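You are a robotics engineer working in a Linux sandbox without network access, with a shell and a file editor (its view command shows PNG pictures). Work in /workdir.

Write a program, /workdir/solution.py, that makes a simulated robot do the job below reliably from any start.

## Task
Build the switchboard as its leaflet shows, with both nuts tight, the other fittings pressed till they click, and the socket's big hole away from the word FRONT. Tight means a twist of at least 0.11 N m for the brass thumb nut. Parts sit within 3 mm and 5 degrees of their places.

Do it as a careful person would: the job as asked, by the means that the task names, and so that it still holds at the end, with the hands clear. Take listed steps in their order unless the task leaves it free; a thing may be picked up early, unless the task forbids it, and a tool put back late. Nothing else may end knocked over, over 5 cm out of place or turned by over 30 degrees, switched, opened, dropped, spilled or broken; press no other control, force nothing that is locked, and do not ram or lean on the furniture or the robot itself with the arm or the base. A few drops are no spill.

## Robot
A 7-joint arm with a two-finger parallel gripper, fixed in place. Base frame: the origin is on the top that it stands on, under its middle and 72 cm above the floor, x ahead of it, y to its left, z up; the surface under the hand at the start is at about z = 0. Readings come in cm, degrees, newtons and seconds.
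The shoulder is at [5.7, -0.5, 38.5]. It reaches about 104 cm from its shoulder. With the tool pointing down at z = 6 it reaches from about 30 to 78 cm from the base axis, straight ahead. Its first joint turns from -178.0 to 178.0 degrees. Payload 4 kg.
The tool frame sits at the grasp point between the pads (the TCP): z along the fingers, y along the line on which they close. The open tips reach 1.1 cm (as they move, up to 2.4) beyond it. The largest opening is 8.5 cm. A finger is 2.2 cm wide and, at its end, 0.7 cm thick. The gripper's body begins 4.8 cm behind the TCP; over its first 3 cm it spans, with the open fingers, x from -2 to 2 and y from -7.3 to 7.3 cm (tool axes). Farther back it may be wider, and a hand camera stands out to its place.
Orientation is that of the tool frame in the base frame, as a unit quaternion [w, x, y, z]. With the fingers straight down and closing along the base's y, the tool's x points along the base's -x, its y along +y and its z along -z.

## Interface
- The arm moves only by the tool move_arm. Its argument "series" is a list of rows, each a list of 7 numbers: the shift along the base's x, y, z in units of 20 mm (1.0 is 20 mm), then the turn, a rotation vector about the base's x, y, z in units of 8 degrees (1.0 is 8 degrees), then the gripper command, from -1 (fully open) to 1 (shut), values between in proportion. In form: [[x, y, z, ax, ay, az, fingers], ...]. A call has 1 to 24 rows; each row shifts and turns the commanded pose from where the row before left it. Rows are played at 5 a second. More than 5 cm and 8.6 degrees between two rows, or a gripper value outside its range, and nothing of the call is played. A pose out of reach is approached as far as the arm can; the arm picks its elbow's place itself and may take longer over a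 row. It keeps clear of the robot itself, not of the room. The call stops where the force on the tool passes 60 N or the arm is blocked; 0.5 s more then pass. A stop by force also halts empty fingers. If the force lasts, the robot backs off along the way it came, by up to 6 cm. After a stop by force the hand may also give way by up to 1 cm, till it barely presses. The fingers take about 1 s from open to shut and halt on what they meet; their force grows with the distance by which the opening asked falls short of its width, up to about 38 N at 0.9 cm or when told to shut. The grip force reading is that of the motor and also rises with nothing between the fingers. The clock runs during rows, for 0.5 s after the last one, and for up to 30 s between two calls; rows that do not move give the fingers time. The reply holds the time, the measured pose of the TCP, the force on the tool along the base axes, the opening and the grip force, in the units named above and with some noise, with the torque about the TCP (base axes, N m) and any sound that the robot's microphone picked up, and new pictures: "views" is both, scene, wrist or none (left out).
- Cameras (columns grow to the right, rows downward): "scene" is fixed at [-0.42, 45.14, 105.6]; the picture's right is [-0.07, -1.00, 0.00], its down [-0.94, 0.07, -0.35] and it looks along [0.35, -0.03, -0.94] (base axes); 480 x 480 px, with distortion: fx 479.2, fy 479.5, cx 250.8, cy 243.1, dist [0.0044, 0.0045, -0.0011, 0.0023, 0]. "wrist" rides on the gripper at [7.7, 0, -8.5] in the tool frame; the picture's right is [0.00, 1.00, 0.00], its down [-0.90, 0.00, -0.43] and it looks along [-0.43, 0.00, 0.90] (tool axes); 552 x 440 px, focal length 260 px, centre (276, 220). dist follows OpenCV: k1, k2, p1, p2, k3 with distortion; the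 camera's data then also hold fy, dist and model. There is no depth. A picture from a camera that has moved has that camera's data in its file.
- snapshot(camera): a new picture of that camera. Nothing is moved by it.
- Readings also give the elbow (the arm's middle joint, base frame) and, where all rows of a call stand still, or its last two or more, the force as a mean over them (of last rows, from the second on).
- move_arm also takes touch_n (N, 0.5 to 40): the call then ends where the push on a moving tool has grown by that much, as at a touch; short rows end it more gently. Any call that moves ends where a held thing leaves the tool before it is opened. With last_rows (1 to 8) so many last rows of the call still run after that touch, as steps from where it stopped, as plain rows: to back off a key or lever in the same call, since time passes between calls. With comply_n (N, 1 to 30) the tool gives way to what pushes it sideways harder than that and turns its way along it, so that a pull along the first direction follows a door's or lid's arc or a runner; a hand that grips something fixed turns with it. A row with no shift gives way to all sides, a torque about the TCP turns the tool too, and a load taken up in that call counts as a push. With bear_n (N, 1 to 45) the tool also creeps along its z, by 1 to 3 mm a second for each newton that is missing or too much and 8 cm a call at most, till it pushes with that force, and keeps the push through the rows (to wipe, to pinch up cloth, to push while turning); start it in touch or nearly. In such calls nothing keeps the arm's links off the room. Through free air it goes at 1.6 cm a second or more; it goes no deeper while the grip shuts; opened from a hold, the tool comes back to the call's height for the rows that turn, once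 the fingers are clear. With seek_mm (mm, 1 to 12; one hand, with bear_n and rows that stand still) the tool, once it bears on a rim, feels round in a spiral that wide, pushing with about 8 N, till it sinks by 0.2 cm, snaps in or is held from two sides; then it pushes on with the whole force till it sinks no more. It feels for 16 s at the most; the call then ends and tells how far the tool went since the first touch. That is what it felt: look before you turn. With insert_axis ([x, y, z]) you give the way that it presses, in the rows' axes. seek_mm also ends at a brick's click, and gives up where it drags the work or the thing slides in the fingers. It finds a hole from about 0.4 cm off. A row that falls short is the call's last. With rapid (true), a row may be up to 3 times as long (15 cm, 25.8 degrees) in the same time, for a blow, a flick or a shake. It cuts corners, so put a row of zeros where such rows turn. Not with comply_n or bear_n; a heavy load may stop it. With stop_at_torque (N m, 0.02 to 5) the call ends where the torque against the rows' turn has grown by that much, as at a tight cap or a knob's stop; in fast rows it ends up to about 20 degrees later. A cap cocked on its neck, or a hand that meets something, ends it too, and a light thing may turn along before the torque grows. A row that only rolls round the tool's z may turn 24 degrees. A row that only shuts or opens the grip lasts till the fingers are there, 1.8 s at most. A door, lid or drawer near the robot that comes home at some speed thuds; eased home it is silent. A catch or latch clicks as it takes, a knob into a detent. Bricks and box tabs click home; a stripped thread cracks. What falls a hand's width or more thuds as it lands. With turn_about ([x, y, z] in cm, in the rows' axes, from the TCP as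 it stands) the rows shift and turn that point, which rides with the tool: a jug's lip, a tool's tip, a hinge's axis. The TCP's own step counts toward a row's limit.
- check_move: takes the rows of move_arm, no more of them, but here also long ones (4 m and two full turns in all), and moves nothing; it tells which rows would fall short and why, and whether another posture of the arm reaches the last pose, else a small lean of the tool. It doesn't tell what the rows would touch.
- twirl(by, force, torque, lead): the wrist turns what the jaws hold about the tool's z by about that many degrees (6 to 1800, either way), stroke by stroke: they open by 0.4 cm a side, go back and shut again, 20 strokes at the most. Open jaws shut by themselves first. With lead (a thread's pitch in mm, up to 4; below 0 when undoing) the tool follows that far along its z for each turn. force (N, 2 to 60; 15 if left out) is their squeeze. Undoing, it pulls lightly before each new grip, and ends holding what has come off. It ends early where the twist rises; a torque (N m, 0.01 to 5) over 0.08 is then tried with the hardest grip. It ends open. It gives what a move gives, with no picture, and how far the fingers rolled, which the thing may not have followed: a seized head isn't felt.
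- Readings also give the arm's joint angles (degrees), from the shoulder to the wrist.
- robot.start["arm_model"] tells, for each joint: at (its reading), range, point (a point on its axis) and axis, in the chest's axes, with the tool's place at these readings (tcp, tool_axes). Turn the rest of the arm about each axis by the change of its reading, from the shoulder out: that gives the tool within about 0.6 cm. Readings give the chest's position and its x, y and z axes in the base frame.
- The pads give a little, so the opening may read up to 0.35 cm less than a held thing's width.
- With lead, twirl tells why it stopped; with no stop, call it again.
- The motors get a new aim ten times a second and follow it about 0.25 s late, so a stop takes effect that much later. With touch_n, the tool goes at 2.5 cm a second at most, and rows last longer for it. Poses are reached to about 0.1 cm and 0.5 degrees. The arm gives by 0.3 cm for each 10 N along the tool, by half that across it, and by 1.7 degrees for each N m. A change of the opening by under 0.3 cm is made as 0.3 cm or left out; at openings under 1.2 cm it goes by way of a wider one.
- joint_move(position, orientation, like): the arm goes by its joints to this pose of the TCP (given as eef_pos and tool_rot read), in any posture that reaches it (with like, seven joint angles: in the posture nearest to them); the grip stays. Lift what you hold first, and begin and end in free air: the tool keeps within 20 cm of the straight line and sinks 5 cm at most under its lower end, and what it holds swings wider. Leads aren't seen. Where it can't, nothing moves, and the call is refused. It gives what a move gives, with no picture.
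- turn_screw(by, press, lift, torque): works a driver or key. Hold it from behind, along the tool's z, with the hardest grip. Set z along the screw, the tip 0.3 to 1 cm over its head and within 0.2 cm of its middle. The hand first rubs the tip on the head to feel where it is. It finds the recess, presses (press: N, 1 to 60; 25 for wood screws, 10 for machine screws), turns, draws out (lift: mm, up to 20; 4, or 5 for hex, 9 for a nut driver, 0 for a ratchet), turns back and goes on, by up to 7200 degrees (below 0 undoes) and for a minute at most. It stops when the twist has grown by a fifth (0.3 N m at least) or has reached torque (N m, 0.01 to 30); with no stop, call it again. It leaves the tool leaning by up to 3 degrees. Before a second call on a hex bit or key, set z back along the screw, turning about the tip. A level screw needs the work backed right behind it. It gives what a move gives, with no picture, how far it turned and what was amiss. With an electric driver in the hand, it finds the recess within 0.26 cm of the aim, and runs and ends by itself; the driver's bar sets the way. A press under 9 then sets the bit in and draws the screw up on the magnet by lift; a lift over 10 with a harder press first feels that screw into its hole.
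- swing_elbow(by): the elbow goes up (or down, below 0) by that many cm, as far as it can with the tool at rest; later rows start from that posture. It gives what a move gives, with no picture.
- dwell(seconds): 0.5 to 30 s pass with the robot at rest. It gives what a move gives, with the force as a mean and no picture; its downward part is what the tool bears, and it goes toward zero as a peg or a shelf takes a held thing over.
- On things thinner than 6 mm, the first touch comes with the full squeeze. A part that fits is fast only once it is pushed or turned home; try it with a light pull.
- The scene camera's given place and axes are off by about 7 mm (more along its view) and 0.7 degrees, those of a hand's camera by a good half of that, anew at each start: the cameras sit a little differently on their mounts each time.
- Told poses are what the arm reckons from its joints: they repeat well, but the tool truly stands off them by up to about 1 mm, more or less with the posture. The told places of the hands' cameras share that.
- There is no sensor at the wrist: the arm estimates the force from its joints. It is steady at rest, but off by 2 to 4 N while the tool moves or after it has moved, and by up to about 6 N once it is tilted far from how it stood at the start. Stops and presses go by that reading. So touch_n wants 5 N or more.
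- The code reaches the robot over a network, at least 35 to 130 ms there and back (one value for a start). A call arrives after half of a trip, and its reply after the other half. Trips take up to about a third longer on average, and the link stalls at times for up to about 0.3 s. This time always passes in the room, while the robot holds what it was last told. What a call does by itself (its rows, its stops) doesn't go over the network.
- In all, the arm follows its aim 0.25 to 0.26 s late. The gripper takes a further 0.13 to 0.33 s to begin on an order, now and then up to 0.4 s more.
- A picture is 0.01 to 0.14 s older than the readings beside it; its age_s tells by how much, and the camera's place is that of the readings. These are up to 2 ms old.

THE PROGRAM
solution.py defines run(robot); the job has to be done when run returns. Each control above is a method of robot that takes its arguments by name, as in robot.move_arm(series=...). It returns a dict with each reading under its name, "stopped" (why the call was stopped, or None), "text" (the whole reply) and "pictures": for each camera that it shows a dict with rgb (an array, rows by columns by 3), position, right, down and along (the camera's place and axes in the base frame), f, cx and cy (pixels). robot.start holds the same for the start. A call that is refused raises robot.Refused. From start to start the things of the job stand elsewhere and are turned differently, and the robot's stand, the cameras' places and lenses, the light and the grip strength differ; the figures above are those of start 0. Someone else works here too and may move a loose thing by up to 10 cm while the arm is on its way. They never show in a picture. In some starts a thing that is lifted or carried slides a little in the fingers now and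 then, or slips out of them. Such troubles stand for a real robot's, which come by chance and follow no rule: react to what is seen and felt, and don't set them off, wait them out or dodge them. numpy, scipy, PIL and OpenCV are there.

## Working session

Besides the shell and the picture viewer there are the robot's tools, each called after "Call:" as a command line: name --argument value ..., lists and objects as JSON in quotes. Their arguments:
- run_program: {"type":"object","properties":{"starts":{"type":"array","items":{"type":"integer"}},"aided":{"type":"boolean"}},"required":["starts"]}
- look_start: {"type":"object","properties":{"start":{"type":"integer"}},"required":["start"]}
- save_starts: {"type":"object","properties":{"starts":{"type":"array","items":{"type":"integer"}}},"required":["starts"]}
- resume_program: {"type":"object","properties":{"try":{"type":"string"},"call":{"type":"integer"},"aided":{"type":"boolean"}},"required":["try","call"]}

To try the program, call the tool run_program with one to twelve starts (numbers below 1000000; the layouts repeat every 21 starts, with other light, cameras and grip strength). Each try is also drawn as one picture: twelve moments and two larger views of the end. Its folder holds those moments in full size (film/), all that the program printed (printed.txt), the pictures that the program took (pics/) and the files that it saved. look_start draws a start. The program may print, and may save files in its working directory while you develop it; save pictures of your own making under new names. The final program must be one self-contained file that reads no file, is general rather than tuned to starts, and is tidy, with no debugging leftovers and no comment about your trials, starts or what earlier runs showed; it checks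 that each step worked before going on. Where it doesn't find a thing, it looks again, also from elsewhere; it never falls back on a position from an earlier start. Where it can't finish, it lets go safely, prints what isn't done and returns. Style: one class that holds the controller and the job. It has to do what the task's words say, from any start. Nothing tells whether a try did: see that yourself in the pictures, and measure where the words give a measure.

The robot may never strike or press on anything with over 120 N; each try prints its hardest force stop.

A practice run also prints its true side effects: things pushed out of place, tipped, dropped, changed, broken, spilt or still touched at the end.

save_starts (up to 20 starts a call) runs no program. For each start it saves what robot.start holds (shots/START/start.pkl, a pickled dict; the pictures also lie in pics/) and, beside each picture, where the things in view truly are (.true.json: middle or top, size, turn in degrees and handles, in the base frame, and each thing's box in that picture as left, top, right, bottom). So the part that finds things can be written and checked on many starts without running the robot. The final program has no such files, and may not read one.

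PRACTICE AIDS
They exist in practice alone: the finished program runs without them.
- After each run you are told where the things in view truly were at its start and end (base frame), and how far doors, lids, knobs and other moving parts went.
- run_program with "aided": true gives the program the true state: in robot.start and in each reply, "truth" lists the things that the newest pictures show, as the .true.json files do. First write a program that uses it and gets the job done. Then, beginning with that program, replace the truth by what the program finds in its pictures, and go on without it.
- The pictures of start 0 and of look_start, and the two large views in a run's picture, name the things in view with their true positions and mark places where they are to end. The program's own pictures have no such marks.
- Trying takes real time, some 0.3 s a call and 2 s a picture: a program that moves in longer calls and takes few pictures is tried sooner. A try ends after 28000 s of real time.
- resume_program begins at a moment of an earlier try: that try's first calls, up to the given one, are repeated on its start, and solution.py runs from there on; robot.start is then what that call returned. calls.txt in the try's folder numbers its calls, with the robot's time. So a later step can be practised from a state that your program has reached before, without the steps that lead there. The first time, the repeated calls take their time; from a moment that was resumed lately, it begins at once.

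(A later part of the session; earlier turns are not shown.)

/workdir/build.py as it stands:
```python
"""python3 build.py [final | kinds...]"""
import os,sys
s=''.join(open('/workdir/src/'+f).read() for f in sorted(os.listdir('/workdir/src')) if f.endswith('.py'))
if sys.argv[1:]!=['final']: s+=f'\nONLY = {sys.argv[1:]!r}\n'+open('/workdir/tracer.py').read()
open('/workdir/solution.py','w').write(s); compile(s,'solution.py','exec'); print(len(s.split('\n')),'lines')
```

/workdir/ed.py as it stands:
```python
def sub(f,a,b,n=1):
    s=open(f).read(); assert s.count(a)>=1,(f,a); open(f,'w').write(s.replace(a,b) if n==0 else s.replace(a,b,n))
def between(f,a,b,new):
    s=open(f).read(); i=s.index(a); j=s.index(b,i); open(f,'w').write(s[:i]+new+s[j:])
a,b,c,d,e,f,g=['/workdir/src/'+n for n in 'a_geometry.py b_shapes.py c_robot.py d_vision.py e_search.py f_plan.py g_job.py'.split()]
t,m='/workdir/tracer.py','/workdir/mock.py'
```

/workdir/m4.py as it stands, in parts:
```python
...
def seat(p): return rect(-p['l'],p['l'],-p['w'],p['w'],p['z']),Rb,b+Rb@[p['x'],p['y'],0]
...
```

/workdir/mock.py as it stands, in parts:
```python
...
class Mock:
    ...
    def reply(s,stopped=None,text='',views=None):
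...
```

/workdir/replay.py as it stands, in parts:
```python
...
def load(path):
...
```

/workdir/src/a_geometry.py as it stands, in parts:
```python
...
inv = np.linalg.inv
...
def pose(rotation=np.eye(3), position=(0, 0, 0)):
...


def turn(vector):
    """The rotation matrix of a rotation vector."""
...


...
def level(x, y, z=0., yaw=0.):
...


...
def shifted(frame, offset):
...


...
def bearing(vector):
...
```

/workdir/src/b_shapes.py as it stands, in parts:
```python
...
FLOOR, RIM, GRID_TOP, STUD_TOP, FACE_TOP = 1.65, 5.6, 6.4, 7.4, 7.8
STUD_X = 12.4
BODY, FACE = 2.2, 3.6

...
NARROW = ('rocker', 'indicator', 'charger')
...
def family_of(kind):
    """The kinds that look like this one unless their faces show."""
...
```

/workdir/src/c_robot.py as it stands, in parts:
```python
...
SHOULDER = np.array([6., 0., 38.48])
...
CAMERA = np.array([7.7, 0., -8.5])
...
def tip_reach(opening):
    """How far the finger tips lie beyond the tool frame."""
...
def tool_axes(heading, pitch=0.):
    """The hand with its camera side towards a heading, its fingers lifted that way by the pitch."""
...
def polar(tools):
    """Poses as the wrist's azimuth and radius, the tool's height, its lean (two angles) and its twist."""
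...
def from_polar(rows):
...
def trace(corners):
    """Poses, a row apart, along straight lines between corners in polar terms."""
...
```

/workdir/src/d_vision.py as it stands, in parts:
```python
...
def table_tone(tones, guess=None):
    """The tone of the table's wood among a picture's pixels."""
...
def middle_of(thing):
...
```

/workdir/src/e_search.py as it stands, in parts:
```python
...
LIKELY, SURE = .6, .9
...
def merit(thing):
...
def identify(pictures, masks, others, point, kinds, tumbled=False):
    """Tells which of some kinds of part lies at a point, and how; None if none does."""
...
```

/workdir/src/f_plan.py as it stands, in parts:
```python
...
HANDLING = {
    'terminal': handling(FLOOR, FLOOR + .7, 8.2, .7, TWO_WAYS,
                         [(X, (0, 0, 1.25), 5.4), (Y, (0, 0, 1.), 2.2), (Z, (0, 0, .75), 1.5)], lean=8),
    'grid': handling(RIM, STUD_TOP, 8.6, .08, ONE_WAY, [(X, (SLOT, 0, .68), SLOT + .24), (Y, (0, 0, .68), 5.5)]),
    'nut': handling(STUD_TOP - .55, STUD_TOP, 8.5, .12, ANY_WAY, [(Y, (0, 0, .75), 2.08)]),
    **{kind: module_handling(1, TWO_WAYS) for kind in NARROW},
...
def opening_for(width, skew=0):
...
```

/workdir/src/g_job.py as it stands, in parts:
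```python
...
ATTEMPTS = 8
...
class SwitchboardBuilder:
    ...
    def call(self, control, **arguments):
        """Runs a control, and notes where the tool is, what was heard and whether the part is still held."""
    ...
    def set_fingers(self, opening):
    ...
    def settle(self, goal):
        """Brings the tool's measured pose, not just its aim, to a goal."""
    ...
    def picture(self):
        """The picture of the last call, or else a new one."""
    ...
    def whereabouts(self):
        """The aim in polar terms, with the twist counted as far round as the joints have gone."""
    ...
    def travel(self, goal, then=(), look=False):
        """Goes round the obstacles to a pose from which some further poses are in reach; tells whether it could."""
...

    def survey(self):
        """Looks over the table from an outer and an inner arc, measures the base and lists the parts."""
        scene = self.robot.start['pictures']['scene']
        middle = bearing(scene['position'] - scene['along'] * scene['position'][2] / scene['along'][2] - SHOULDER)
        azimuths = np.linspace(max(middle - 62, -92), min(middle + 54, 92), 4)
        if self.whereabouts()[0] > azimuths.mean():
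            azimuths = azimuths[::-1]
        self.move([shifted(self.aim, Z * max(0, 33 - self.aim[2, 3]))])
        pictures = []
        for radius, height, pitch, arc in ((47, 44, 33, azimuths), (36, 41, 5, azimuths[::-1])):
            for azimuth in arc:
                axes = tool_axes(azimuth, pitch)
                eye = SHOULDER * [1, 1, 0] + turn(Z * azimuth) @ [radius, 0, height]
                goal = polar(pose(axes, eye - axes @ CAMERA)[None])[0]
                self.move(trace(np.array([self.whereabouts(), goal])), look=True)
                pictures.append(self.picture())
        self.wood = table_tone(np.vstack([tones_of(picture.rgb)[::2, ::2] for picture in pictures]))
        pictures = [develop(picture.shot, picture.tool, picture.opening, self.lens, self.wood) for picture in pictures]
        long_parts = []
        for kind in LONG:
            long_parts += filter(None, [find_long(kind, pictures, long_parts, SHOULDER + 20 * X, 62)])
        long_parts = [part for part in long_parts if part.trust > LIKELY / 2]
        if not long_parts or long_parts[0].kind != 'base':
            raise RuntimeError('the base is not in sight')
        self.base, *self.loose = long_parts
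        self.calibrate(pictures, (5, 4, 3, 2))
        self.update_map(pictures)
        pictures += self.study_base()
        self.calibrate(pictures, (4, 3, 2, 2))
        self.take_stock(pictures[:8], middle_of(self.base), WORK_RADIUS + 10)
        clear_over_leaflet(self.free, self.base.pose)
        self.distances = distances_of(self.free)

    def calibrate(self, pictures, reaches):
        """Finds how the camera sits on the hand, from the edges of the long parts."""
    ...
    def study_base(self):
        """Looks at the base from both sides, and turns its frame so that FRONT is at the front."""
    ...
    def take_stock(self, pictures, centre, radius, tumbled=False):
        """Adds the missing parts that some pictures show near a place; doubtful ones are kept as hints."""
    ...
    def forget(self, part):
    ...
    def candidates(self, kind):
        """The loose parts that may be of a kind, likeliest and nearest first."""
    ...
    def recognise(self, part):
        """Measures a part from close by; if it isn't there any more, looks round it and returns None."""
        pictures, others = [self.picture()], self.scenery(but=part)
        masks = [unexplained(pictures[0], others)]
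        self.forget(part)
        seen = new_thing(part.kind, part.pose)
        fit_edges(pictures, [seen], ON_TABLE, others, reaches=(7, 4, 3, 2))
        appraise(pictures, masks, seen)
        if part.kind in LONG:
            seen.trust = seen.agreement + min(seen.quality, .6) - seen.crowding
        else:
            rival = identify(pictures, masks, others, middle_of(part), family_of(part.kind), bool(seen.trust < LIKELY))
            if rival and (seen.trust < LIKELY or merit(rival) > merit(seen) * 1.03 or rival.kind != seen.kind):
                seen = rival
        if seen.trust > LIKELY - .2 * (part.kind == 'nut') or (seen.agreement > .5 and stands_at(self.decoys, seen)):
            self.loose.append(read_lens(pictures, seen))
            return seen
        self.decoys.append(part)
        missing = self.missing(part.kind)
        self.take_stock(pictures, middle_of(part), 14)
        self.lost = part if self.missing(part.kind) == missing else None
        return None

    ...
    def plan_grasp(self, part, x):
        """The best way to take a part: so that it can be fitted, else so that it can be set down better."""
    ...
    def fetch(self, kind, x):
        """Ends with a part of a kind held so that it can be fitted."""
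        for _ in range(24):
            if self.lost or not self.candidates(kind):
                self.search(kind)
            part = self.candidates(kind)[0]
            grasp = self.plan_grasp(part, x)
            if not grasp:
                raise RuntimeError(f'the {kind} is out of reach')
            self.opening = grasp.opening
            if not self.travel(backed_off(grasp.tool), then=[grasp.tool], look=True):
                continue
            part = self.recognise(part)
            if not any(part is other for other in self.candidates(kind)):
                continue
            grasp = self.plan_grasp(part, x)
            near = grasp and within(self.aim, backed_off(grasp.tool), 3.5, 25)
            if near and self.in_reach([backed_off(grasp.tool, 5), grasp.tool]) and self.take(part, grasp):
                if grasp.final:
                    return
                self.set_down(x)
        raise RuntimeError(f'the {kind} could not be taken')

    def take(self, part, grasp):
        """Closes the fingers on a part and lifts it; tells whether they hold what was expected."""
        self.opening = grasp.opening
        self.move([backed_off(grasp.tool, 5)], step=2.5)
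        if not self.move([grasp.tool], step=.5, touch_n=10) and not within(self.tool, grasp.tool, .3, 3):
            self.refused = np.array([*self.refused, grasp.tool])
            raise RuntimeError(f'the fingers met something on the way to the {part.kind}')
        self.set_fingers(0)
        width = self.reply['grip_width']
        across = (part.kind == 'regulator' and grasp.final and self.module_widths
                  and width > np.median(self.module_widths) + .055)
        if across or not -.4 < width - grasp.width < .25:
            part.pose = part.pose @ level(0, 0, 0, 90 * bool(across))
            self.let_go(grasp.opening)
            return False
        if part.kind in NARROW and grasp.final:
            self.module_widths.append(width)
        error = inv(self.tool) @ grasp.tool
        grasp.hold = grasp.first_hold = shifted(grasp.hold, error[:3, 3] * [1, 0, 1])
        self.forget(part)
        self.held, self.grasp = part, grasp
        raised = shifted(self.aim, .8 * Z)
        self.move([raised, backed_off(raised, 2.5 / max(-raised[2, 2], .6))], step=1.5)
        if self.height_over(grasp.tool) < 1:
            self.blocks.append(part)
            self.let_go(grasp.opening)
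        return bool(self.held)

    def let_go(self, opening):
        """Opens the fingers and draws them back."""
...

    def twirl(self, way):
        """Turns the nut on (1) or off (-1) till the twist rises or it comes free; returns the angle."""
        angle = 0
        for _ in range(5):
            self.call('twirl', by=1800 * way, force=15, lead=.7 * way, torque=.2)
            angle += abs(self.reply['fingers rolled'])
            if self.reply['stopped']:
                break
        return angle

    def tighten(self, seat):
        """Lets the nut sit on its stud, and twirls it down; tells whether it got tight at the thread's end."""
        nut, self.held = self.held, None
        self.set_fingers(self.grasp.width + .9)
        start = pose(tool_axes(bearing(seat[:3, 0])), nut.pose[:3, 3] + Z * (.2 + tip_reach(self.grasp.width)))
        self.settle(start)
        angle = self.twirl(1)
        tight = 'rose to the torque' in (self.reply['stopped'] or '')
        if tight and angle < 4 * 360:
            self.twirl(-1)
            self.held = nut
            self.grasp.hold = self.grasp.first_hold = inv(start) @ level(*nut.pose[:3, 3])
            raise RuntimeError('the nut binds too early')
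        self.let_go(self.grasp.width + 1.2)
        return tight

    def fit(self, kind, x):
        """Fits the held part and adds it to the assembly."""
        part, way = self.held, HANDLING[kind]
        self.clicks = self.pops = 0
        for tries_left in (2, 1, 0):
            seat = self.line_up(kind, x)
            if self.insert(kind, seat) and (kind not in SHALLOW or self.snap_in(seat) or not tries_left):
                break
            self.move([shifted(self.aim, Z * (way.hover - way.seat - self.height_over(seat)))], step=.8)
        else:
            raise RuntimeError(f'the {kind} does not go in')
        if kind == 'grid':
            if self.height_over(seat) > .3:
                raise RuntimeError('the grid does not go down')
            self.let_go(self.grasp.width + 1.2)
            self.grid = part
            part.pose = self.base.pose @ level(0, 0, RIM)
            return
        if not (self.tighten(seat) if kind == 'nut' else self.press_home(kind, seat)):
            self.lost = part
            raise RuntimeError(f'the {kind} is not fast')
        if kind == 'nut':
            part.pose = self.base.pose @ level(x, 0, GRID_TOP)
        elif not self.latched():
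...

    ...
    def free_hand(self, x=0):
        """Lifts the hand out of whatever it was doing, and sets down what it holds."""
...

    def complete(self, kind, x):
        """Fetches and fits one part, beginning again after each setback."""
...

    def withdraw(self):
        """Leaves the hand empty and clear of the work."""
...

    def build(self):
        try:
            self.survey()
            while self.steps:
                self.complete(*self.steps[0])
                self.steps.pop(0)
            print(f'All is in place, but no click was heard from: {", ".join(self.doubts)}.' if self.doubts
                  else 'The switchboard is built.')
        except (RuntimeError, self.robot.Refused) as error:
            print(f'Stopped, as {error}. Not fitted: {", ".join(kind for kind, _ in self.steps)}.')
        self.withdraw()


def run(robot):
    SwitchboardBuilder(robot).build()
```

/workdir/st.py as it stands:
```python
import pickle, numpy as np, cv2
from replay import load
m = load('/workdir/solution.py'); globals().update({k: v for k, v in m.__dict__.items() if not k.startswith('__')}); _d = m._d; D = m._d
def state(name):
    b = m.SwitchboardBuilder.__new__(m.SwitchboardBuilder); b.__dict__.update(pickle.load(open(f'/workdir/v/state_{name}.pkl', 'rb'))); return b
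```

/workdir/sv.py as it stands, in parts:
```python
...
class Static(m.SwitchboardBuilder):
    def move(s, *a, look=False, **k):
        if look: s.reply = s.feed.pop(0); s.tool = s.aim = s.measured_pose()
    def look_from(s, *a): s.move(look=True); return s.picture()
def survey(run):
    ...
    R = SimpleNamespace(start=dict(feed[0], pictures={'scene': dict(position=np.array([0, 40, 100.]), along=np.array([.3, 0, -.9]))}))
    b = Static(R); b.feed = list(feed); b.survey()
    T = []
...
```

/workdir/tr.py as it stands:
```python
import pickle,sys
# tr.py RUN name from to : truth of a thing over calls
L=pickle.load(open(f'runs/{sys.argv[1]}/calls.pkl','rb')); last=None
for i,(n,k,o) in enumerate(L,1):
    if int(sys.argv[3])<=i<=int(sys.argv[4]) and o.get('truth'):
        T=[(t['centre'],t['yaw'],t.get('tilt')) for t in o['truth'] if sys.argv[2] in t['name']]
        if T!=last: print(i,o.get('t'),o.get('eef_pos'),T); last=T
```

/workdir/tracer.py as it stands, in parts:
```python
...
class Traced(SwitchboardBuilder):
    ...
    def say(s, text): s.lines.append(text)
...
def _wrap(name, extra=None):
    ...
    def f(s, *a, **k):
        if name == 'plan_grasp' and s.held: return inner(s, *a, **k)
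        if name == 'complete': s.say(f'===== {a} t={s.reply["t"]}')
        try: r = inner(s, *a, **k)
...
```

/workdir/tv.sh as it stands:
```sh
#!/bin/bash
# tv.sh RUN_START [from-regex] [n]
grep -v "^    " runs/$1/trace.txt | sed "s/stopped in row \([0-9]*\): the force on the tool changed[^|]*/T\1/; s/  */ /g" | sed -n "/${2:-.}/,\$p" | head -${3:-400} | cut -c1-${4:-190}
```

```bash
cd /workdir && ./tv.sh 030_start107 "=== ('regul" 150 170 | grep -v "swing\|follow_ass" | awk 'NR<26 || /!!|take\(|recognise/' | head -70; python3 tr.py 030_start107 "fan" 230 400 | cut -c1-120 | awk 'NR%3==0' | head -20
```

```text
===== ('regulator', -1.175) t=739.1
#205 t739 plan_grasp() -> grasp[ 93. 71. 5. -16. -2. 99.] fin1 p-16 sk0 w4.5 c7 
#207 t744 travel() -> True P[ 9.21 72.56 11.59][-16. -2. 97.] q[ 90 76 -20 30 37 76 87] 
#207 t744 recognise() -> regulator[11.88 73.11 2.34] y11.1 up1.00 ag0.69 tr1.25 
#207 t744 plan_grasp() -> grasp[ 93. 71. 5. -16. -2. 99.] fin1 p-16 sk0 w4.5 c5 
 #210 move_ {'touch_n': 10} z4.82 F[-0.5, -0.2, 0.7] w6.07 
#212 t751 take() -> True w4.49 [0.6 0. 4.96] rot[-15.79 -0. -0. ]
 #214 move_ {} z13.55 F[-0.1, -0.2, 0.7] w1.29 stopped in row 8: the held thing left the tool; the commanded pose is now the measured one
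!! #214 t754 travel: the regulator slipped out of the fingers
#216 t758 travel() -> True P[29.4 49.23 19.5 ][ 0. 0. 25.] q[ 59 44 -10 82 9 54 19] 
#218 t761 travel() -> True P[15.93 53.05 19.5 ][ 0. 0. 11.] q[ 74 44 -10 83 9 54 4] 
#218 t761 take_stock([2], [22.67 58.84 0. ], 24) -> None 
#218 t761 search(regulator) -> None 
#218 t761 plan_grasp() -> grasp[ 76. 67. 5. 8. 2. -74.] fin1 p-8 sk0 w4.5 c5 
#220 t768 travel() -> True P[19.5 65.13 11.71][ 8. 2. -73.] q[ 77 67 7 46 -15 70 -67] 
#220 t768 recognise() -> regulator[17.94 65.12 2.34] y1.7 up1.00 ag0.69 tr1.26 
#220 t768 plan_grasp() -> grasp[ 76. 67. 5. 8. 2. -74.] fin1 p-8 sk0 w4.5 c2 
 #223 move_ {'touch_n': 10} z4.65 F[0.2, -1.1, 0.7] w6.11 
#225 t775 take() -> True w4.49 [ 0.06 -0. 4.73] rot[-7.97 -0. -0. ]
 #227 move_ {} z12.39 F[-0.2, 0.3, 1.1] w2.15 stopped in row 6: the held thing left the tool; the commanded pose is now the measured one
!! #227 t777 travel: the regulator slipped out of the fingers
 #228 move_ {'touch_n': 25} z18.39 F[0.6, 0.2, 1.0] w0.0 
#230 t784 travel() -> True P[23.15 53.86 19.5 ][ 0. 0. -42.] q[ 75 46 6 78 -5 57 -38] 
#232 t786 travel() -> True P[12.51 54.89 19.5 ][ 0. 0. -23.] q[ 82 45 -2 80 2 55 -24] 
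#232 t786 take_stock([2], [23.09 59.63 0. ], 24) -> None 
#234 t794 recognise() -> regulator[19.48 68.72 2.3 ] y151.0 up0.09 ag0.63 tr1.18 
#240 t803 take() -> False w6.86 
#242 t805 recognise() -> socket[20.13 68.48 1.8 ] y64.3 up1.00 ag0.51 tr0.95 
#252 t827 recognise() -> regulator[19.82 68.66 2.35] y62.5 up1.00 ag0.42 tr0.86 
#254 t832 recognise() -> socket[20.02 68.55 2.2 ] y152.9 up0.09 ag0.47 tr0.94 
#256 t837 recognise() -> regulator[20.04 68.55 2.35] y63.1 up1.00 ag0.39 tr0.80 
#258 t842 recognise() -> socket[20. 68.53 2.2 ] y152.3 up0.09 ag0.56 tr1.04 
#260 t848 recognise() -> regulator[20.04 68.52 2.35] y64.8 up1.00 ag0.43 tr0.86 
#262 t853 recognise() -> socket[20. 68.47 2.2 ] y151.5 up0.09 ag0.57 tr1.05 
#264 t858 recognise() -> regulator[20.07 68.5 2.35] y65.2 up1.00 ag0.40 tr0.84 
#266 t863 recognise() -> socket[19.91 68.6 2.25] y153.2 up0.09 ag0.53 tr0.95 
#268 t868 recognise() -> regulator[20.1 68.46 2.35] y65.6 up1.00 ag0.44 tr0.86 
#270 t873 recognise() -> socket[19.92 68.61 2.25] y153.4 up0.09 ag0.56 tr0.99 
#272 t878 recognise() -> regulator[19.88 68.66 2.35] y63.6 up1.00 ag0.40 tr0.82 
#274 t883 recognise() -> socket[19.97 68.52 2.2 ] y151.5 up0.09 ag0.52 tr1.01 
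#276 t888 recognise() -> regulator[20.05 68.53 2.35] y64.8 up1.00 ag0.41 tr0.84 
#278 t893 recognise() -> socket[19.97 68.49 2.2 ] y152.0 up0.09 ag0.51 tr1.00 
#280 t899 recognise() -> regulator[20. 68.52 2.35] y64.7 up1.00 ag0.41 tr0.84 
#282 t904 recognise() -> socket[19.99 68.5 2.2 ] y151.8 up0.09 ag0.56 tr1.06 
#284 t909 recognise() -> regulator[20.05 68.54 2.35] y65.5 up1.00 ag0.46 tr0.89 
#286 t914 recognise() -> socket[19.99 68.5 2.2 ] y151.9 up0.09 ag0.52 tr1.02 
#288 t919 recognise() -> regulator[20.03 68.53 2.35] y64.7 up1.00 ag0.40 tr0.84 
#290 t924 recognise() -> socket[20. 68.54 2.2 ] y152.6 up0.09 ag0.49 tr0.97 
#292 t929 recognise() -> regulator[20.06 68.52 2.35] y64.9 up1.00 ag0.43 tr0.87 
#294 t934 recognise() -> socket[20. 68.49 2.2 ] y151.8 up0.09 ag0.56 tr1.05 
#297 t942 recognise() -> regulator[20.03 68.53 2.35] y64.9 up1.00 ag0.41 tr0.85 
#299 t947 recognise() -> socket[19.98 68.51 2.2 ] y152.4 up0.09 ag0.58 tr1.04 
#301 t953 recognise() -> regulator[20.07 68.52 2.35] y65.3 up1.00 ag0.43 tr0.87 
#303 t958 recognise() -> socket[20.01 68.48 2.2 ] y152.3 up0.09 ag0.57 tr1.04 
322 1001.1 [17.97, 69.41, 7.05] [([19.0, 69.0, 5.6], 63.0, 83)]
326 1011.6 [6.92, 44.08, 3.95] [([6.0, 45.0, 2.7], 39.0, 11)]
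340 1040.0 [6.57, 45.61, 8.07] [([6.2, 45.2, 5.7], 40.0, 0)]
343 1046.7 [29.77, 34.36, 14.29] [([29.8, 33.7, 11.6], 91.0, 0)]
347 1054.2 [29.72, 34.43, 9.29] [([29.7, 33.8, 6.7], 92.0, 0)]
```

```bash
cd /workdir && python3 tr.py 030_start107 "fan" 226 322 | cut -c1-120;  python3 tr.py 030_start107 "rocker" 226 322 | cut -c1-160 | head -3; python3 tr.py 030_start107 "charger" 226 322 | cut -c1-160;  python3 pv.py 030_start107 19.8 68.6 2 232 262 5;  ./tv.sh 030_start107 "^#303" 22 170 | grep -v "swing\|follow_ass"
```

```text
226 None None [([18.4, 65.1, 5.6], 2.0, 0)]
227 777.4 [23.58, 59.8, 12.39] [([19.6, 68.8, 2.7], 63.0, 72)]
228 780.4 [23.9, 59.94, 18.39] [([19.6, 68.7, 2.3], 63.0, 83)]
321 999.9 [18.67, 69.24, 3.69] [([19.7, 68.8, 2.3], 63.0, 83)]
322 1001.1 [17.97, 69.41, 7.05] [([19.0, 69.0, 5.6], 63.0, 83)]
226 None None [([29.6, 39.6, 6.2], -89.0, 0), ([29.7, 37.3, 6.2], 91.0, 0), ([29.6, 42.0, 6.2], -88.0, 0)]
226 None None [([25.1, 65.3, 1.1], -90.0, 87)]
#303 t958 travel() -> True P[19.41 67.09 11.71][ -2. -8. -14.] q[ 76 62 -9 58 12 52 -21] 
#303 t958 recognise() -> socket[20.01 68.48 2.2 ] y152.3 up0.09 ag0.57 tr1.04 
#303 t958 plan_grasp() -> grasp[ 87. 72. 4. -16. 3. 78.] fin0 p-16 sk12 w4.6 c139 
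#303 t958 plan_grasp() -> grasp[ 87. 72. 4. -16. 3. 78.] fin0 p-16 sk12 w4.6 c139 
#305 t963 travel() -> True P[16.72 69.67 10.36][-16. 4. 76.] q[ 85 80 -17 22 33 84 70] 
#305 t963 recognise() -> regulator[20.03 68.54 2.35] y65.1 up1.00 ag0.42 tr0.86 
#305 t963 plan_grasp() -> grasp[ 79. 65. 5. -2. -8. -14.] fin1 p8 sk0 w4.5 c10 
#305 t963 plan_grasp() -> grasp[ 79. 65. 5. -2. -8. -14.] fin1 p8 sk0 w4.5 c10 
#307 t968 travel() -> True P[19.36 67.11 11.71][ -2. -8. -15.] q[ 75 63 -10 58 14 53 -22] 
#307 t968 recognise() -> socket[19.99 68.5 2.2 ] y152.0 up0.09 ag0.57 tr1.03 
#307 t968 plan_grasp() -> grasp[ 87. 72. 4. -16. 3. 78.] fin0 p-16 sk12 w4.6 c139 
#307 t968 plan_grasp() -> grasp[ 87. 72. 4. -16. 3. 78.] fin0 p-16 sk12 w4.6 c139 
#309 t973 travel() -> True P[16.71 69.69 10.36][-16. 4. 76.] q[ 85 80 -19 22 34 85 70] 
#309 t973 recognise() -> regulator[20.02 68.52 2.35] y64.7 up1.00 ag0.41 tr0.84 
#309 t973 plan_grasp() -> grasp[ 79. 65. 5. -2. -8. -15.] fin1 p8 sk0 w4.5 c10 
#309 t973 plan_grasp() -> grasp[ 79. 65. 5. -2. -8. -15.] fin1 p8 sk0 w4.5 c10 
#311 t978 travel() -> True P[19.35 67.1 11.71][ -2. -8. -15.] q[ 75 63 -11 58 14 53 -23] 
#311 t978 recognise() -> socket[20. 68.48 2.2 ] y152.4 up0.09 ag0.57 tr1.03 
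#311 t978 plan_grasp() -> grasp[ 87. 72. 4. -16. 3. 78.] fin0 p-16 sk12 w4.6 c139 
#311 t978 plan_grasp() -> grasp[ 87. 72. 4. -16. 3. 78.] fin0 p-16 sk12 w4.6 c139 
#313 t984 travel() -> True P[16.71 69.66 10.36][-16. 4. 76.] q[ 84 79 -19 24 35 83 70] 
#313 t984 recognise() -> regulator[20.08 68.53 2.35] y65.2 up1.00 ag0.44 tr0.87 
```

View /workdir/v/pv.png

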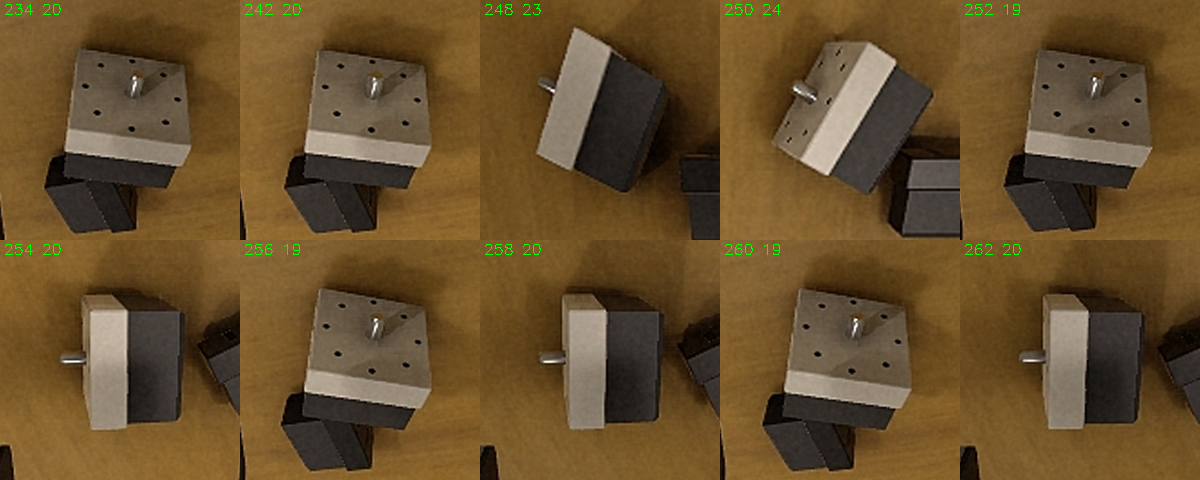

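```bash
cd /workdir && ./tv.sh 030_start107 "^#232" 14 250; python3 - <<'E'
import pickle, numpy as np
L=pickle.load(open('runs/030_start107/calls.pkl','rb'))
for i in range(233,243):
    n,k,o=L[i]; print(i+1,n,len(k.get('series',[])),np.round(k['series'][-1],2).tolist(),o.get('eef_pos'),o.get('tool_rot'),o.get('grip_width'),o.get('finger_force'),o.get('ft_force'),o.get('stopped'))
E
```

```text
#232 t786 travel() -> True P[12.51 54.89 19.5 ][ 0. 0. -23.] q[ 82 45 -2 80 2 55 -24] 
#232 t786 follow_assembly([2]) -> True base[29.59 32.57 3.7 ] y-88.7 up1.00 ag0.52 tr1.24 grid[29.66 32.65 6. ] y-88.6 up1.00 ag0.65 tr1.29
#232 t786 take_stock([2], [23.09 59.63 0. ], 24) -> None 
#232 t786 search(regulator) -> None 
#232 t786 plan_grasp() -> grasp[ 86. 72. 4. -16. 4. 77.] fin0 p-16 sk12 w4.5 c139 
#234 t794 travel() -> True P[16.85 69.58 10.78][-15. 4. 75.] q[ 86 80 -14 22 29 84 70] 
#234 t794 recognise() -> regulator[19.48 68.72 2.3 ] y151.0 up0.09 ag0.63 tr1.18 
#234 t794 plan_grasp() -> grasp[ 86. 72. 4. -16. 4. 77.] fin0 p-16 sk12 w4.5 c136 
 #237 move_ {'touch_n': 10} z4.09 F[0.5, -0.6, 1.7] w6.86 
#240 t803 take() -> False w6.86 
#240 t803 plan_grasp() -> grasp[ 86. 72. 4. -16. 4. 77.] fin0 p-16 sk12 w4.5 c136 
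#242 t805 travel() -> True P[16.73 69.69 10.78][-15. 4. 75.] q[ 86 80 -14 20 29 85 70] 
#242 t805 recognise() -> socket[20.13 68.48 1.8 ] y64.3 up1.00 ag0.51 tr0.95 
#244 t810 travel() -> True P[24.68 41.61 19.5 ][ 0. 0. 24.] q[ 59 35 -9 102 8 44 17] 
234 move_arm 18 [0.0, 0.0, 0.0, 0.0, 0.0, 0.0, -0.62] [16.94, 69.57, 10.79] [0.138, 0.146, 0.979, -0.021] 6.86 0.0 [1.2, -0.5, -0.2] None
235 check_move 2 [0.66, -0.2, -2.4, 0.0, 0.0, 0.0, -0.62] None None None None None None
236 move_arm 1 [0.2, -0.02, -0.96, -0.0, 0.0, -0.01, -0.62] [17.32, 69.53, 8.95] [0.138, 0.146, 0.979, -0.021] 6.86 0.0 [0.9, -0.2, 0.5] None
237 move_arm 10 [0.07, -0.02, -0.24, 0.0, 0.0, 0.0, -0.62] [18.61, 69.1, 4.09] [0.138, 0.147, 0.979, -0.022] 6.86 0.1 [0.5, -0.6, 1.7] None
238 move_arm 3 [0.0, 0.0, 0.0, 0.0, 0.0, 0.0, 1.0] [18.61, 69.12, 4.15] [0.139, 0.147, 0.979, -0.021] 4.79 44.0 [0.5, -0.8, 1.8] None
239 move_arm 3 [0.0, 0.0, 0.0, 0.0, 0.0, 0.0, -0.62] [18.61, 69.11, 4.14] [0.139, 0.147, 0.979, -0.021] 6.86 0.1 [0.5, -0.7, 1.7] None
240 move_arm 3 [-0.18, 0.05, 0.89, 0.0, 0.0, 0.0, -0.62] [17.52, 69.45, 9.43] [0.138, 0.146, 0.979, -0.021] 6.86 0.1 [-0.1, -1.0, 0.6] None
241 check_move 3 [0.92, -0.28, -3.36, 0.0, -0.0, -0.0, -0.62] None None None None None None
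242 move_arm 5 [0.0, 0.0, 0.0, 0.0, 0.0, 0.0, -0.62] [16.76, 69.72, 10.8] [0.138, 0.147, 0.979, -0.021] 6.86 0.0 [0.0, -0.3, 0.8] None
243 check_move 12 [-0.03, -1.2, 0.4, 0.12, 0.14, -0.83, -1.0] None None None None None None
```

```bash
cd /workdir && cat > e43.py <<'E'
from ed import *
between(g, "    def survey(self):", "        self.wood = table_tone(", '''    def look_around(self, offset):
        """Takes pictures of the table from an outer and an inner arc; a view that is barred is tried again later."""
        scene = self.robot.start['pictures']['scene']
        middle = bearing(scene['position'] - scene['along'] * scene['position'][2] / scene['along'][2] - SHOULDER)
        azimuths = np.linspace(max(middle + offset - 62, -92), min(middle + offset + 54, 92), 4)
        if self.whereabouts()[0] > azimuths.mean():
            azimuths = azimuths[::-1]
        goals, pictures = [], []
        for radius, height, pitch, arc in ((47, 44, 33, azimuths), (36, 41, 5, azimuths[::-1])):
            for azimuth in arc:
                axes = tool_axes(azimuth, pitch)
                eye = SHOULDER * [1, 1, 0] + turn(Z * azimuth) @ [radius, 0, height]
                goals.append(polar(pose(axes, eye - axes @ CAMERA)[None])[0])
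        self.move([shifted(self.aim, Z * max(0, 33 - self.aim[2, 3]))])
        for goal in goals:
            if self.move(trace(np.array([self.whereabouts(), goal])), look=True):
                pictures.append(self.picture())
            elif len(goals) < 14:
                goals.append(goal)
        return pictures or [self.picture()]

    def survey(self, attempt):
        """Looks over the table, measures the base and lists the parts."""
        pictures = self.look_around(offset=(0, -18, 18, -60, 60)[attempt % 5])
''')
sub(g, '''        pictures += self.study_base()
        self.calibrate(pictures, (4, 3, 2, 2))
        self.take_stock(pictures[:8], middle_of''', '''        self.calibrate(pictures + self.study_base(), (4, 3, 2, 2))
        self.take_stock(pictures, middle_of''')
between(g, "    def complete(self, kind, x):", "    def withdraw", '''    def complete(self, kind, x, attempt):
        """Fetches and fits one part."""
        if attempt % 3 == 0:
            self.refused = self.refused[:0]
        if attempt:
            self.free_hand(x)
        self.fetch(kind, x)
        self.fit(kind, x)

    def persist(self, task, *arguments):
        """Does a task, beginning again after each setback; tells whether it got done."""
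        for attempt in range(ATTEMPTS):
            try:
                task(*arguments, attempt)
                return True
            except (RuntimeError, self.robot.Refused) as error:
                print(f'Setback: {error}.')
        return False

''')
between(g, "    def build(self):", "\n\ndef run(", '''    def build(self):
        """Does the job as far as it can be done, and tells how far that is."""
        if self.persist(self.survey):
            while self.steps and self.persist(self.complete, *self.steps[0]):
                self.steps.pop(0)
        self.persist(self.withdraw)
        if self.steps:
            print(f'Not fitted: {", ".join(kind for kind, _ in self.steps)}.')
        if self.doubts:
            print(f'In place, but no click was heard: {", ".join(self.doubts)}.')
        if not self.steps and not self.doubts:
            print('The switchboard is built.')
''')
between(g, "    def withdraw(self):", "    def build(self):", '''    def withdraw(self, attempt):
        """Leaves the hand empty and clear of the work; what can't be set down elsewhere is lowered where it is."""
        if self.held and attempt > 2:
            self.held = None
            self.move([shifted(self.aim, -Z * self.aim[2, 3])], step=.5, touch_n=7)
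            self.let_go(opening_for(self.grasp.width))
        self.free_hand()
        azimuth = np.clip(self.whereabouts()[0], -80, 80)
        places = from_polar(np.array([[azimuth, radius, 28, 0, 0, 0] for radius in (42, 36, 50)]))
        if self.base and not any(self.travel(place) for place in places):
            self.move([shifted(self.aim, 5 * Z)], step=1.5)

''')
between(g, "    def twirl(self, way):", "    def fit(self", '''    def twirl(self, way):
        """Turns the nut on (1) or off (-1) till the twist rises or it comes free; returns the angle."""
        angle, height = 0, self.tool[2, 3]
        for _ in range(5):
            self.call('twirl', by=1800 * way, force=15, lead=NUT_PITCH * 10 * way, torque=.2)
            angle += abs(self.reply['fingers rolled'])
            if self.reply['stopped']:
                break
            followed = way * NUT_PITCH * min(angle / 360, NUT_TURNS)
            self.move([shifted(self.tool, Z * (height - followed - self.tool[2, 3]))], rest=1)
        return angle

    def tighten(self, seat):
        """Lets the nut sit on its stud, and twirls it down; tells whether it got tight at the thread's end.

        A nut that binds early or never gets tight is taken off again.
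        """
        nut, self.held, width = self.held, None, self.grasp.width
        self.set_fingers(width + .9)
        frame = level(*nut.pose[:2, 3], HANDLING['nut'].seat)
        start = pose(tool_axes(bearing(seat[:3, 0])), frame[:3, 3] + Z * (.25 + tip_reach(width)))
        self.settle(start)
        tight = self.twirl(1) > .7 * NUT_TURNS * 360 and 'rose to the torque' in (self.reply['stopped'] or '')
        if not tight:
            self.twirl(-1)
            if abs(self.reply['grip_width'] - width) < .3:
                self.held, self.opening = nut, 0
                self.grasp.hold = self.grasp.first_hold = inv(start) @ frame
                raise RuntimeError('the nut does not run down its stud')
        self.let_go(width + 1.2)
        return tight

''')
sub(b, "STUD_X = 12.4\n", "STUD_X, NUT_PITCH, NUT_TURNS = 12.4, .07, 6\n")
sub(g, '''            rival = identify(pictures, masks, others, middle_of(part), family_of(part.kind), bool(seen.trust < LIKELY))
            if rival and (seen.trust < LIKELY or merit(rival) > merit(seen) * 1.03 or rival.kind != seen.kind):
                seen = rival
''', '''            tumbled = bool(seen.trust < SURE or (part.kind not in NARROW and part.pose[2, 2] < .9))
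            rival = identify(pictures, masks, others, middle_of(part), family_of(part.kind), tumbled)
            if rival and (seen.trust < LIKELY or merit(rival) > merit(seen) * (1.03 if rival.kind == seen.kind else .9)):
                seen = rival
''')
sub(g, "if across or not -.4 < width - grasp.width < .25:", "if across or not -.4 < width - grasp.width < (.25 if grasp.final else .7):")
sub(g, '''        for _ in range(24):
            if self.lost or''', '''        for round_ in range(1, 25):
            if self.lost or''')
sub(g, '''            part = self.candidates(kind)[0]
            grasp = self.plan_grasp(part, x)
''', '''            part = self.candidates(kind)[0]
            if round_ % 8 == 0:
                self.forget(part)
                self.lost = part
                continue
            grasp = self.plan_grasp(part, x)
''')
sub(t, "if name == 'complete': s.say(f'===== {a} t=", "if name == 'complete' and not a[2]: s.say(f'===== {a[:2]} t=")
E
PYTHONPATH=. python3 e43.py; python3 build.py; awk 'length>120{print FILENAME": "FNR": "length}' src/*.py; sed -i 's/b.survey()/b.survey(0)/' sv.py; sed -i 's/        if look: s.reply = s.feed.pop(0); s.tool = s.aim = s.measured_pose()/        if look: s.reply = s.feed.pop(0); s.tool = s.aim = s.measured_pose()\n        return True/' sv.py; time (ls -d runs/028_* runs/029_* runs/030_* | xargs -P2 -n6 python3 sv.py > v/sv_new.txt 2>&1); sort v/sv_new.txt | cut -c1-220
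```

```text
1948 lines
src/g_job.py: 380: 121
028_start10 cha1.13 cov1.15 gri0.77 ind1.14 kno1.13 nut1.03 reg1.14 roc1.06 soc1.15 ter1.03
028_start15 cha1.09 cov1.00 gri1.10 ind1.11 kno1.07 nut1.05 reg0.96 roc1.07 soc1.11 ter1.03
028_start63 cha0.85 cov0.56 gri0.55 ind1.08 kno1.04 nut1.02 reg0.96 roc1.02 soc1.06 ter1.02
028_start64 cha1.12 cov0.97 gri0.93 ind1.06 kno1.12 nut1.10 reg1.01 roc1.05 soc1.07 ter1.03 MISS nut[13.4 12.1] []
028_start65 cha1.17 cov1.28 gri1.12 ind1.15 kno1.17 nut1.09 reg1.05 roc1.14 soc1.13 ter1.12
028_start66 cha1.11 cov0.96 gri0.96 ind1.12 kno1.09 nut1.00 reg1.03 roc1.12 soc1.12 ter1.07
028_start67 cha1.11 cov1.04 gri0.89 ind1.03 kno0.99 nut1.05 reg0.97 roc0.99 soc1.01 ter1.01 MISS nut[30.2  4.9] ['nut[30.1   4.78  0.45] y-0.1 up1.00 ag0.40 tr0.29']
028_start69 cha1.12 cov1.04 gri0.93 ind1.09 kno1.04 nut0.87 reg0.93 roc1.04 soc1.05 ter1.01
028_start75 cha1.12 cov1.09 gri0.73 ind1.15 kno1.05 nut1.00 reg0.95 roc1.14 soc1.14 ter0.95
028_start8 cha1.12 cov0.76 gri0.66 ind1.13 kno0.85 nut1.05 reg0.99 roc1.11 soc1.11 ter1.03
028_start82 cha1.11 cov1.16 gri1.03 ind1.12 kno1.05 nut1.08 reg0.81 roc0.98 soc1.14 ter1.13
028_start83 cha1.12 cov1.25 gri1.13 ind1.13 kno1.10 nut1.07 reg1.09 roc1.12 soc0.88 ter1.08
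029_start100 cha1.08 cov0.71 gri0.92 ind1.14 kno1.09 nut1.03 reg1.02 roc1.04 soc1.16 ter1.05
029_start101 cha1.13 cov0.92 gri0.89 ind1.04 kno1.10 nut0.86 reg1.03 roc1.14 soc1.09 ter1.04
029_start102 cha1.20 cov0.87 gri0.60 ind1.16 kno1.13 nut1.05 reg1.03 roc1.12 soc1.14 ter1.01 MISS nut[14.5 15.7] ['nut[14.37 15.78  0.45] y-0.1 up1.00 ag0.40 tr0.60']
029_start103 cha1.14 cov0.84 gri0.83 ind1.15 kno1.06 nut1.02 reg0.83 roc1.09 soc1.15 ter1.11
029_start75 cha1.11 cov1.08 gri0.75 ind1.12 kno1.07 nut0.99 reg0.94 roc1.15 soc1.14 ter0.95
029_start89 cha1.17 cov1.04 gri0.99 ind1.08 kno1.12 nut0.99 reg0.97 roc1.08 soc1.12 ter1.07
029_start91 cha1.20 cov0.95 gri0.97 ind1.00 kno1.11 nut1.04 reg1.01 roc0.98 soc1.17 ter1.09
029_start93 cha1.02 cov0.72 gri0.48 ind0.88 kno0.98 nut0.97 reg0.81 roc0.88 soc0.89 ter0.96 MISS nut[26.3 18.3] ['nut[26.2  18.25  0.45] y-0.1 up1.00 ag0.33 tr0.47']
029_start95 cha1.17 cov0.95 gri0.86 ind1.10 kno1.06 nut0.97 reg1.04 roc1.05 soc1.11 ter1.03
029_start96 cha1.13 cov1.05 gri0.97 ind0.69 kno1.07 nut1.03 reg0.94 roc1.11 soc1.13 ter0.96
029_start97 cha1.04 cov0.87 gri0.55 ind1.07 kno0.96 nut1.00 reg0.91 roc0.99 soc1.03 ter1.01
029_start98 cha1.12 cov1.23 gri1.07 ind1.11 kno1.03 nut1.10 reg1.02 roc1.04 soc1.10 ter1.04
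030_start104 cha1.10 cov1.28 gri1.04 ind1.12 kno1.13 nut1.06 reg1.06 roc1.10 soc0.76 ter1.01
030_start105 cha1.12 cov1.24 gri1.07 ind1.11 kno1.06 nut1.05 reg1.03 roc1.10 soc1.11 ter1.05
030_start106 cha1.05 cov1.08 gri0.95 ind0.96 kno1.04 nut1.07 reg0.92 roc0.97 soc0.94 ter0.98 MISS nut[13.4 12.1] []
030_start107 cha1.12 cov1.30 gri1.01 ind1.08 kno1.13 nut1.02 reg1.05 roc1.14 soc1.17 ter1.06
030_start108 cha1.02 cov1.37 gri0.97 ind1.10 nut0.93 reg0.92 roc0.98 soc1.19 ter1.00 MISS knob[29.7 66.1] []
030_start109 cha1.11 cov1.14 gri0.97 ind1.04 kno0.96 nut0.76 reg1.01 roc1.05 soc1.06 ter1.02
030_start110 cha1.13 cov0.81 gri0.82 ind1.08 kno1.10 nut1.00 reg0.97 roc1.05 soc1.07 ter1.04
030_start111 cha1.13 cov1.28 gri1.07 ind1.11 kno1.11 nut0.98 reg0.94 roc1.07 soc1.08 ter1.05
030_start112 cha1.19 cov1.27 gri1.12 ind1.13 kno1.06 nut1.04 reg1.02 roc1.10 soc1.17 ter1.09
030_start113 cha1.10 cov0.92 gri0.92 ind1.07 kno0.79 nut0.99 reg0.97 roc1.04 soc1.09 ter1.03
030_start114 cha1.13 cov1.02 gri0.88 ind1.11 kno1.13 nut1.03 reg1.05 roc1.10 soc1.15 ter1.08
030_start115 cha1.10 cov1.22 gri1.08 ind1.08 kno1.10 nut1.03 reg1.06 roc1.06 soc1.09 ter1.00
real	6m15.959s
user	12m5.595s
sys	0m7.895s
```

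```bash
cd /workdir; wc -l src/*.py; awk 'length>120{print FILENAME": "FNR}' src/*.py
```

```text
   67 src/a_geometry.py
  117 src/b_shapes.py
  145 src/c_robot.py
  329 src/d_vision.py
  171 src/e_search.py
  219 src/f_plan.py
  816 src/g_job.py
 1864 total
src/g_job.py: 380
```

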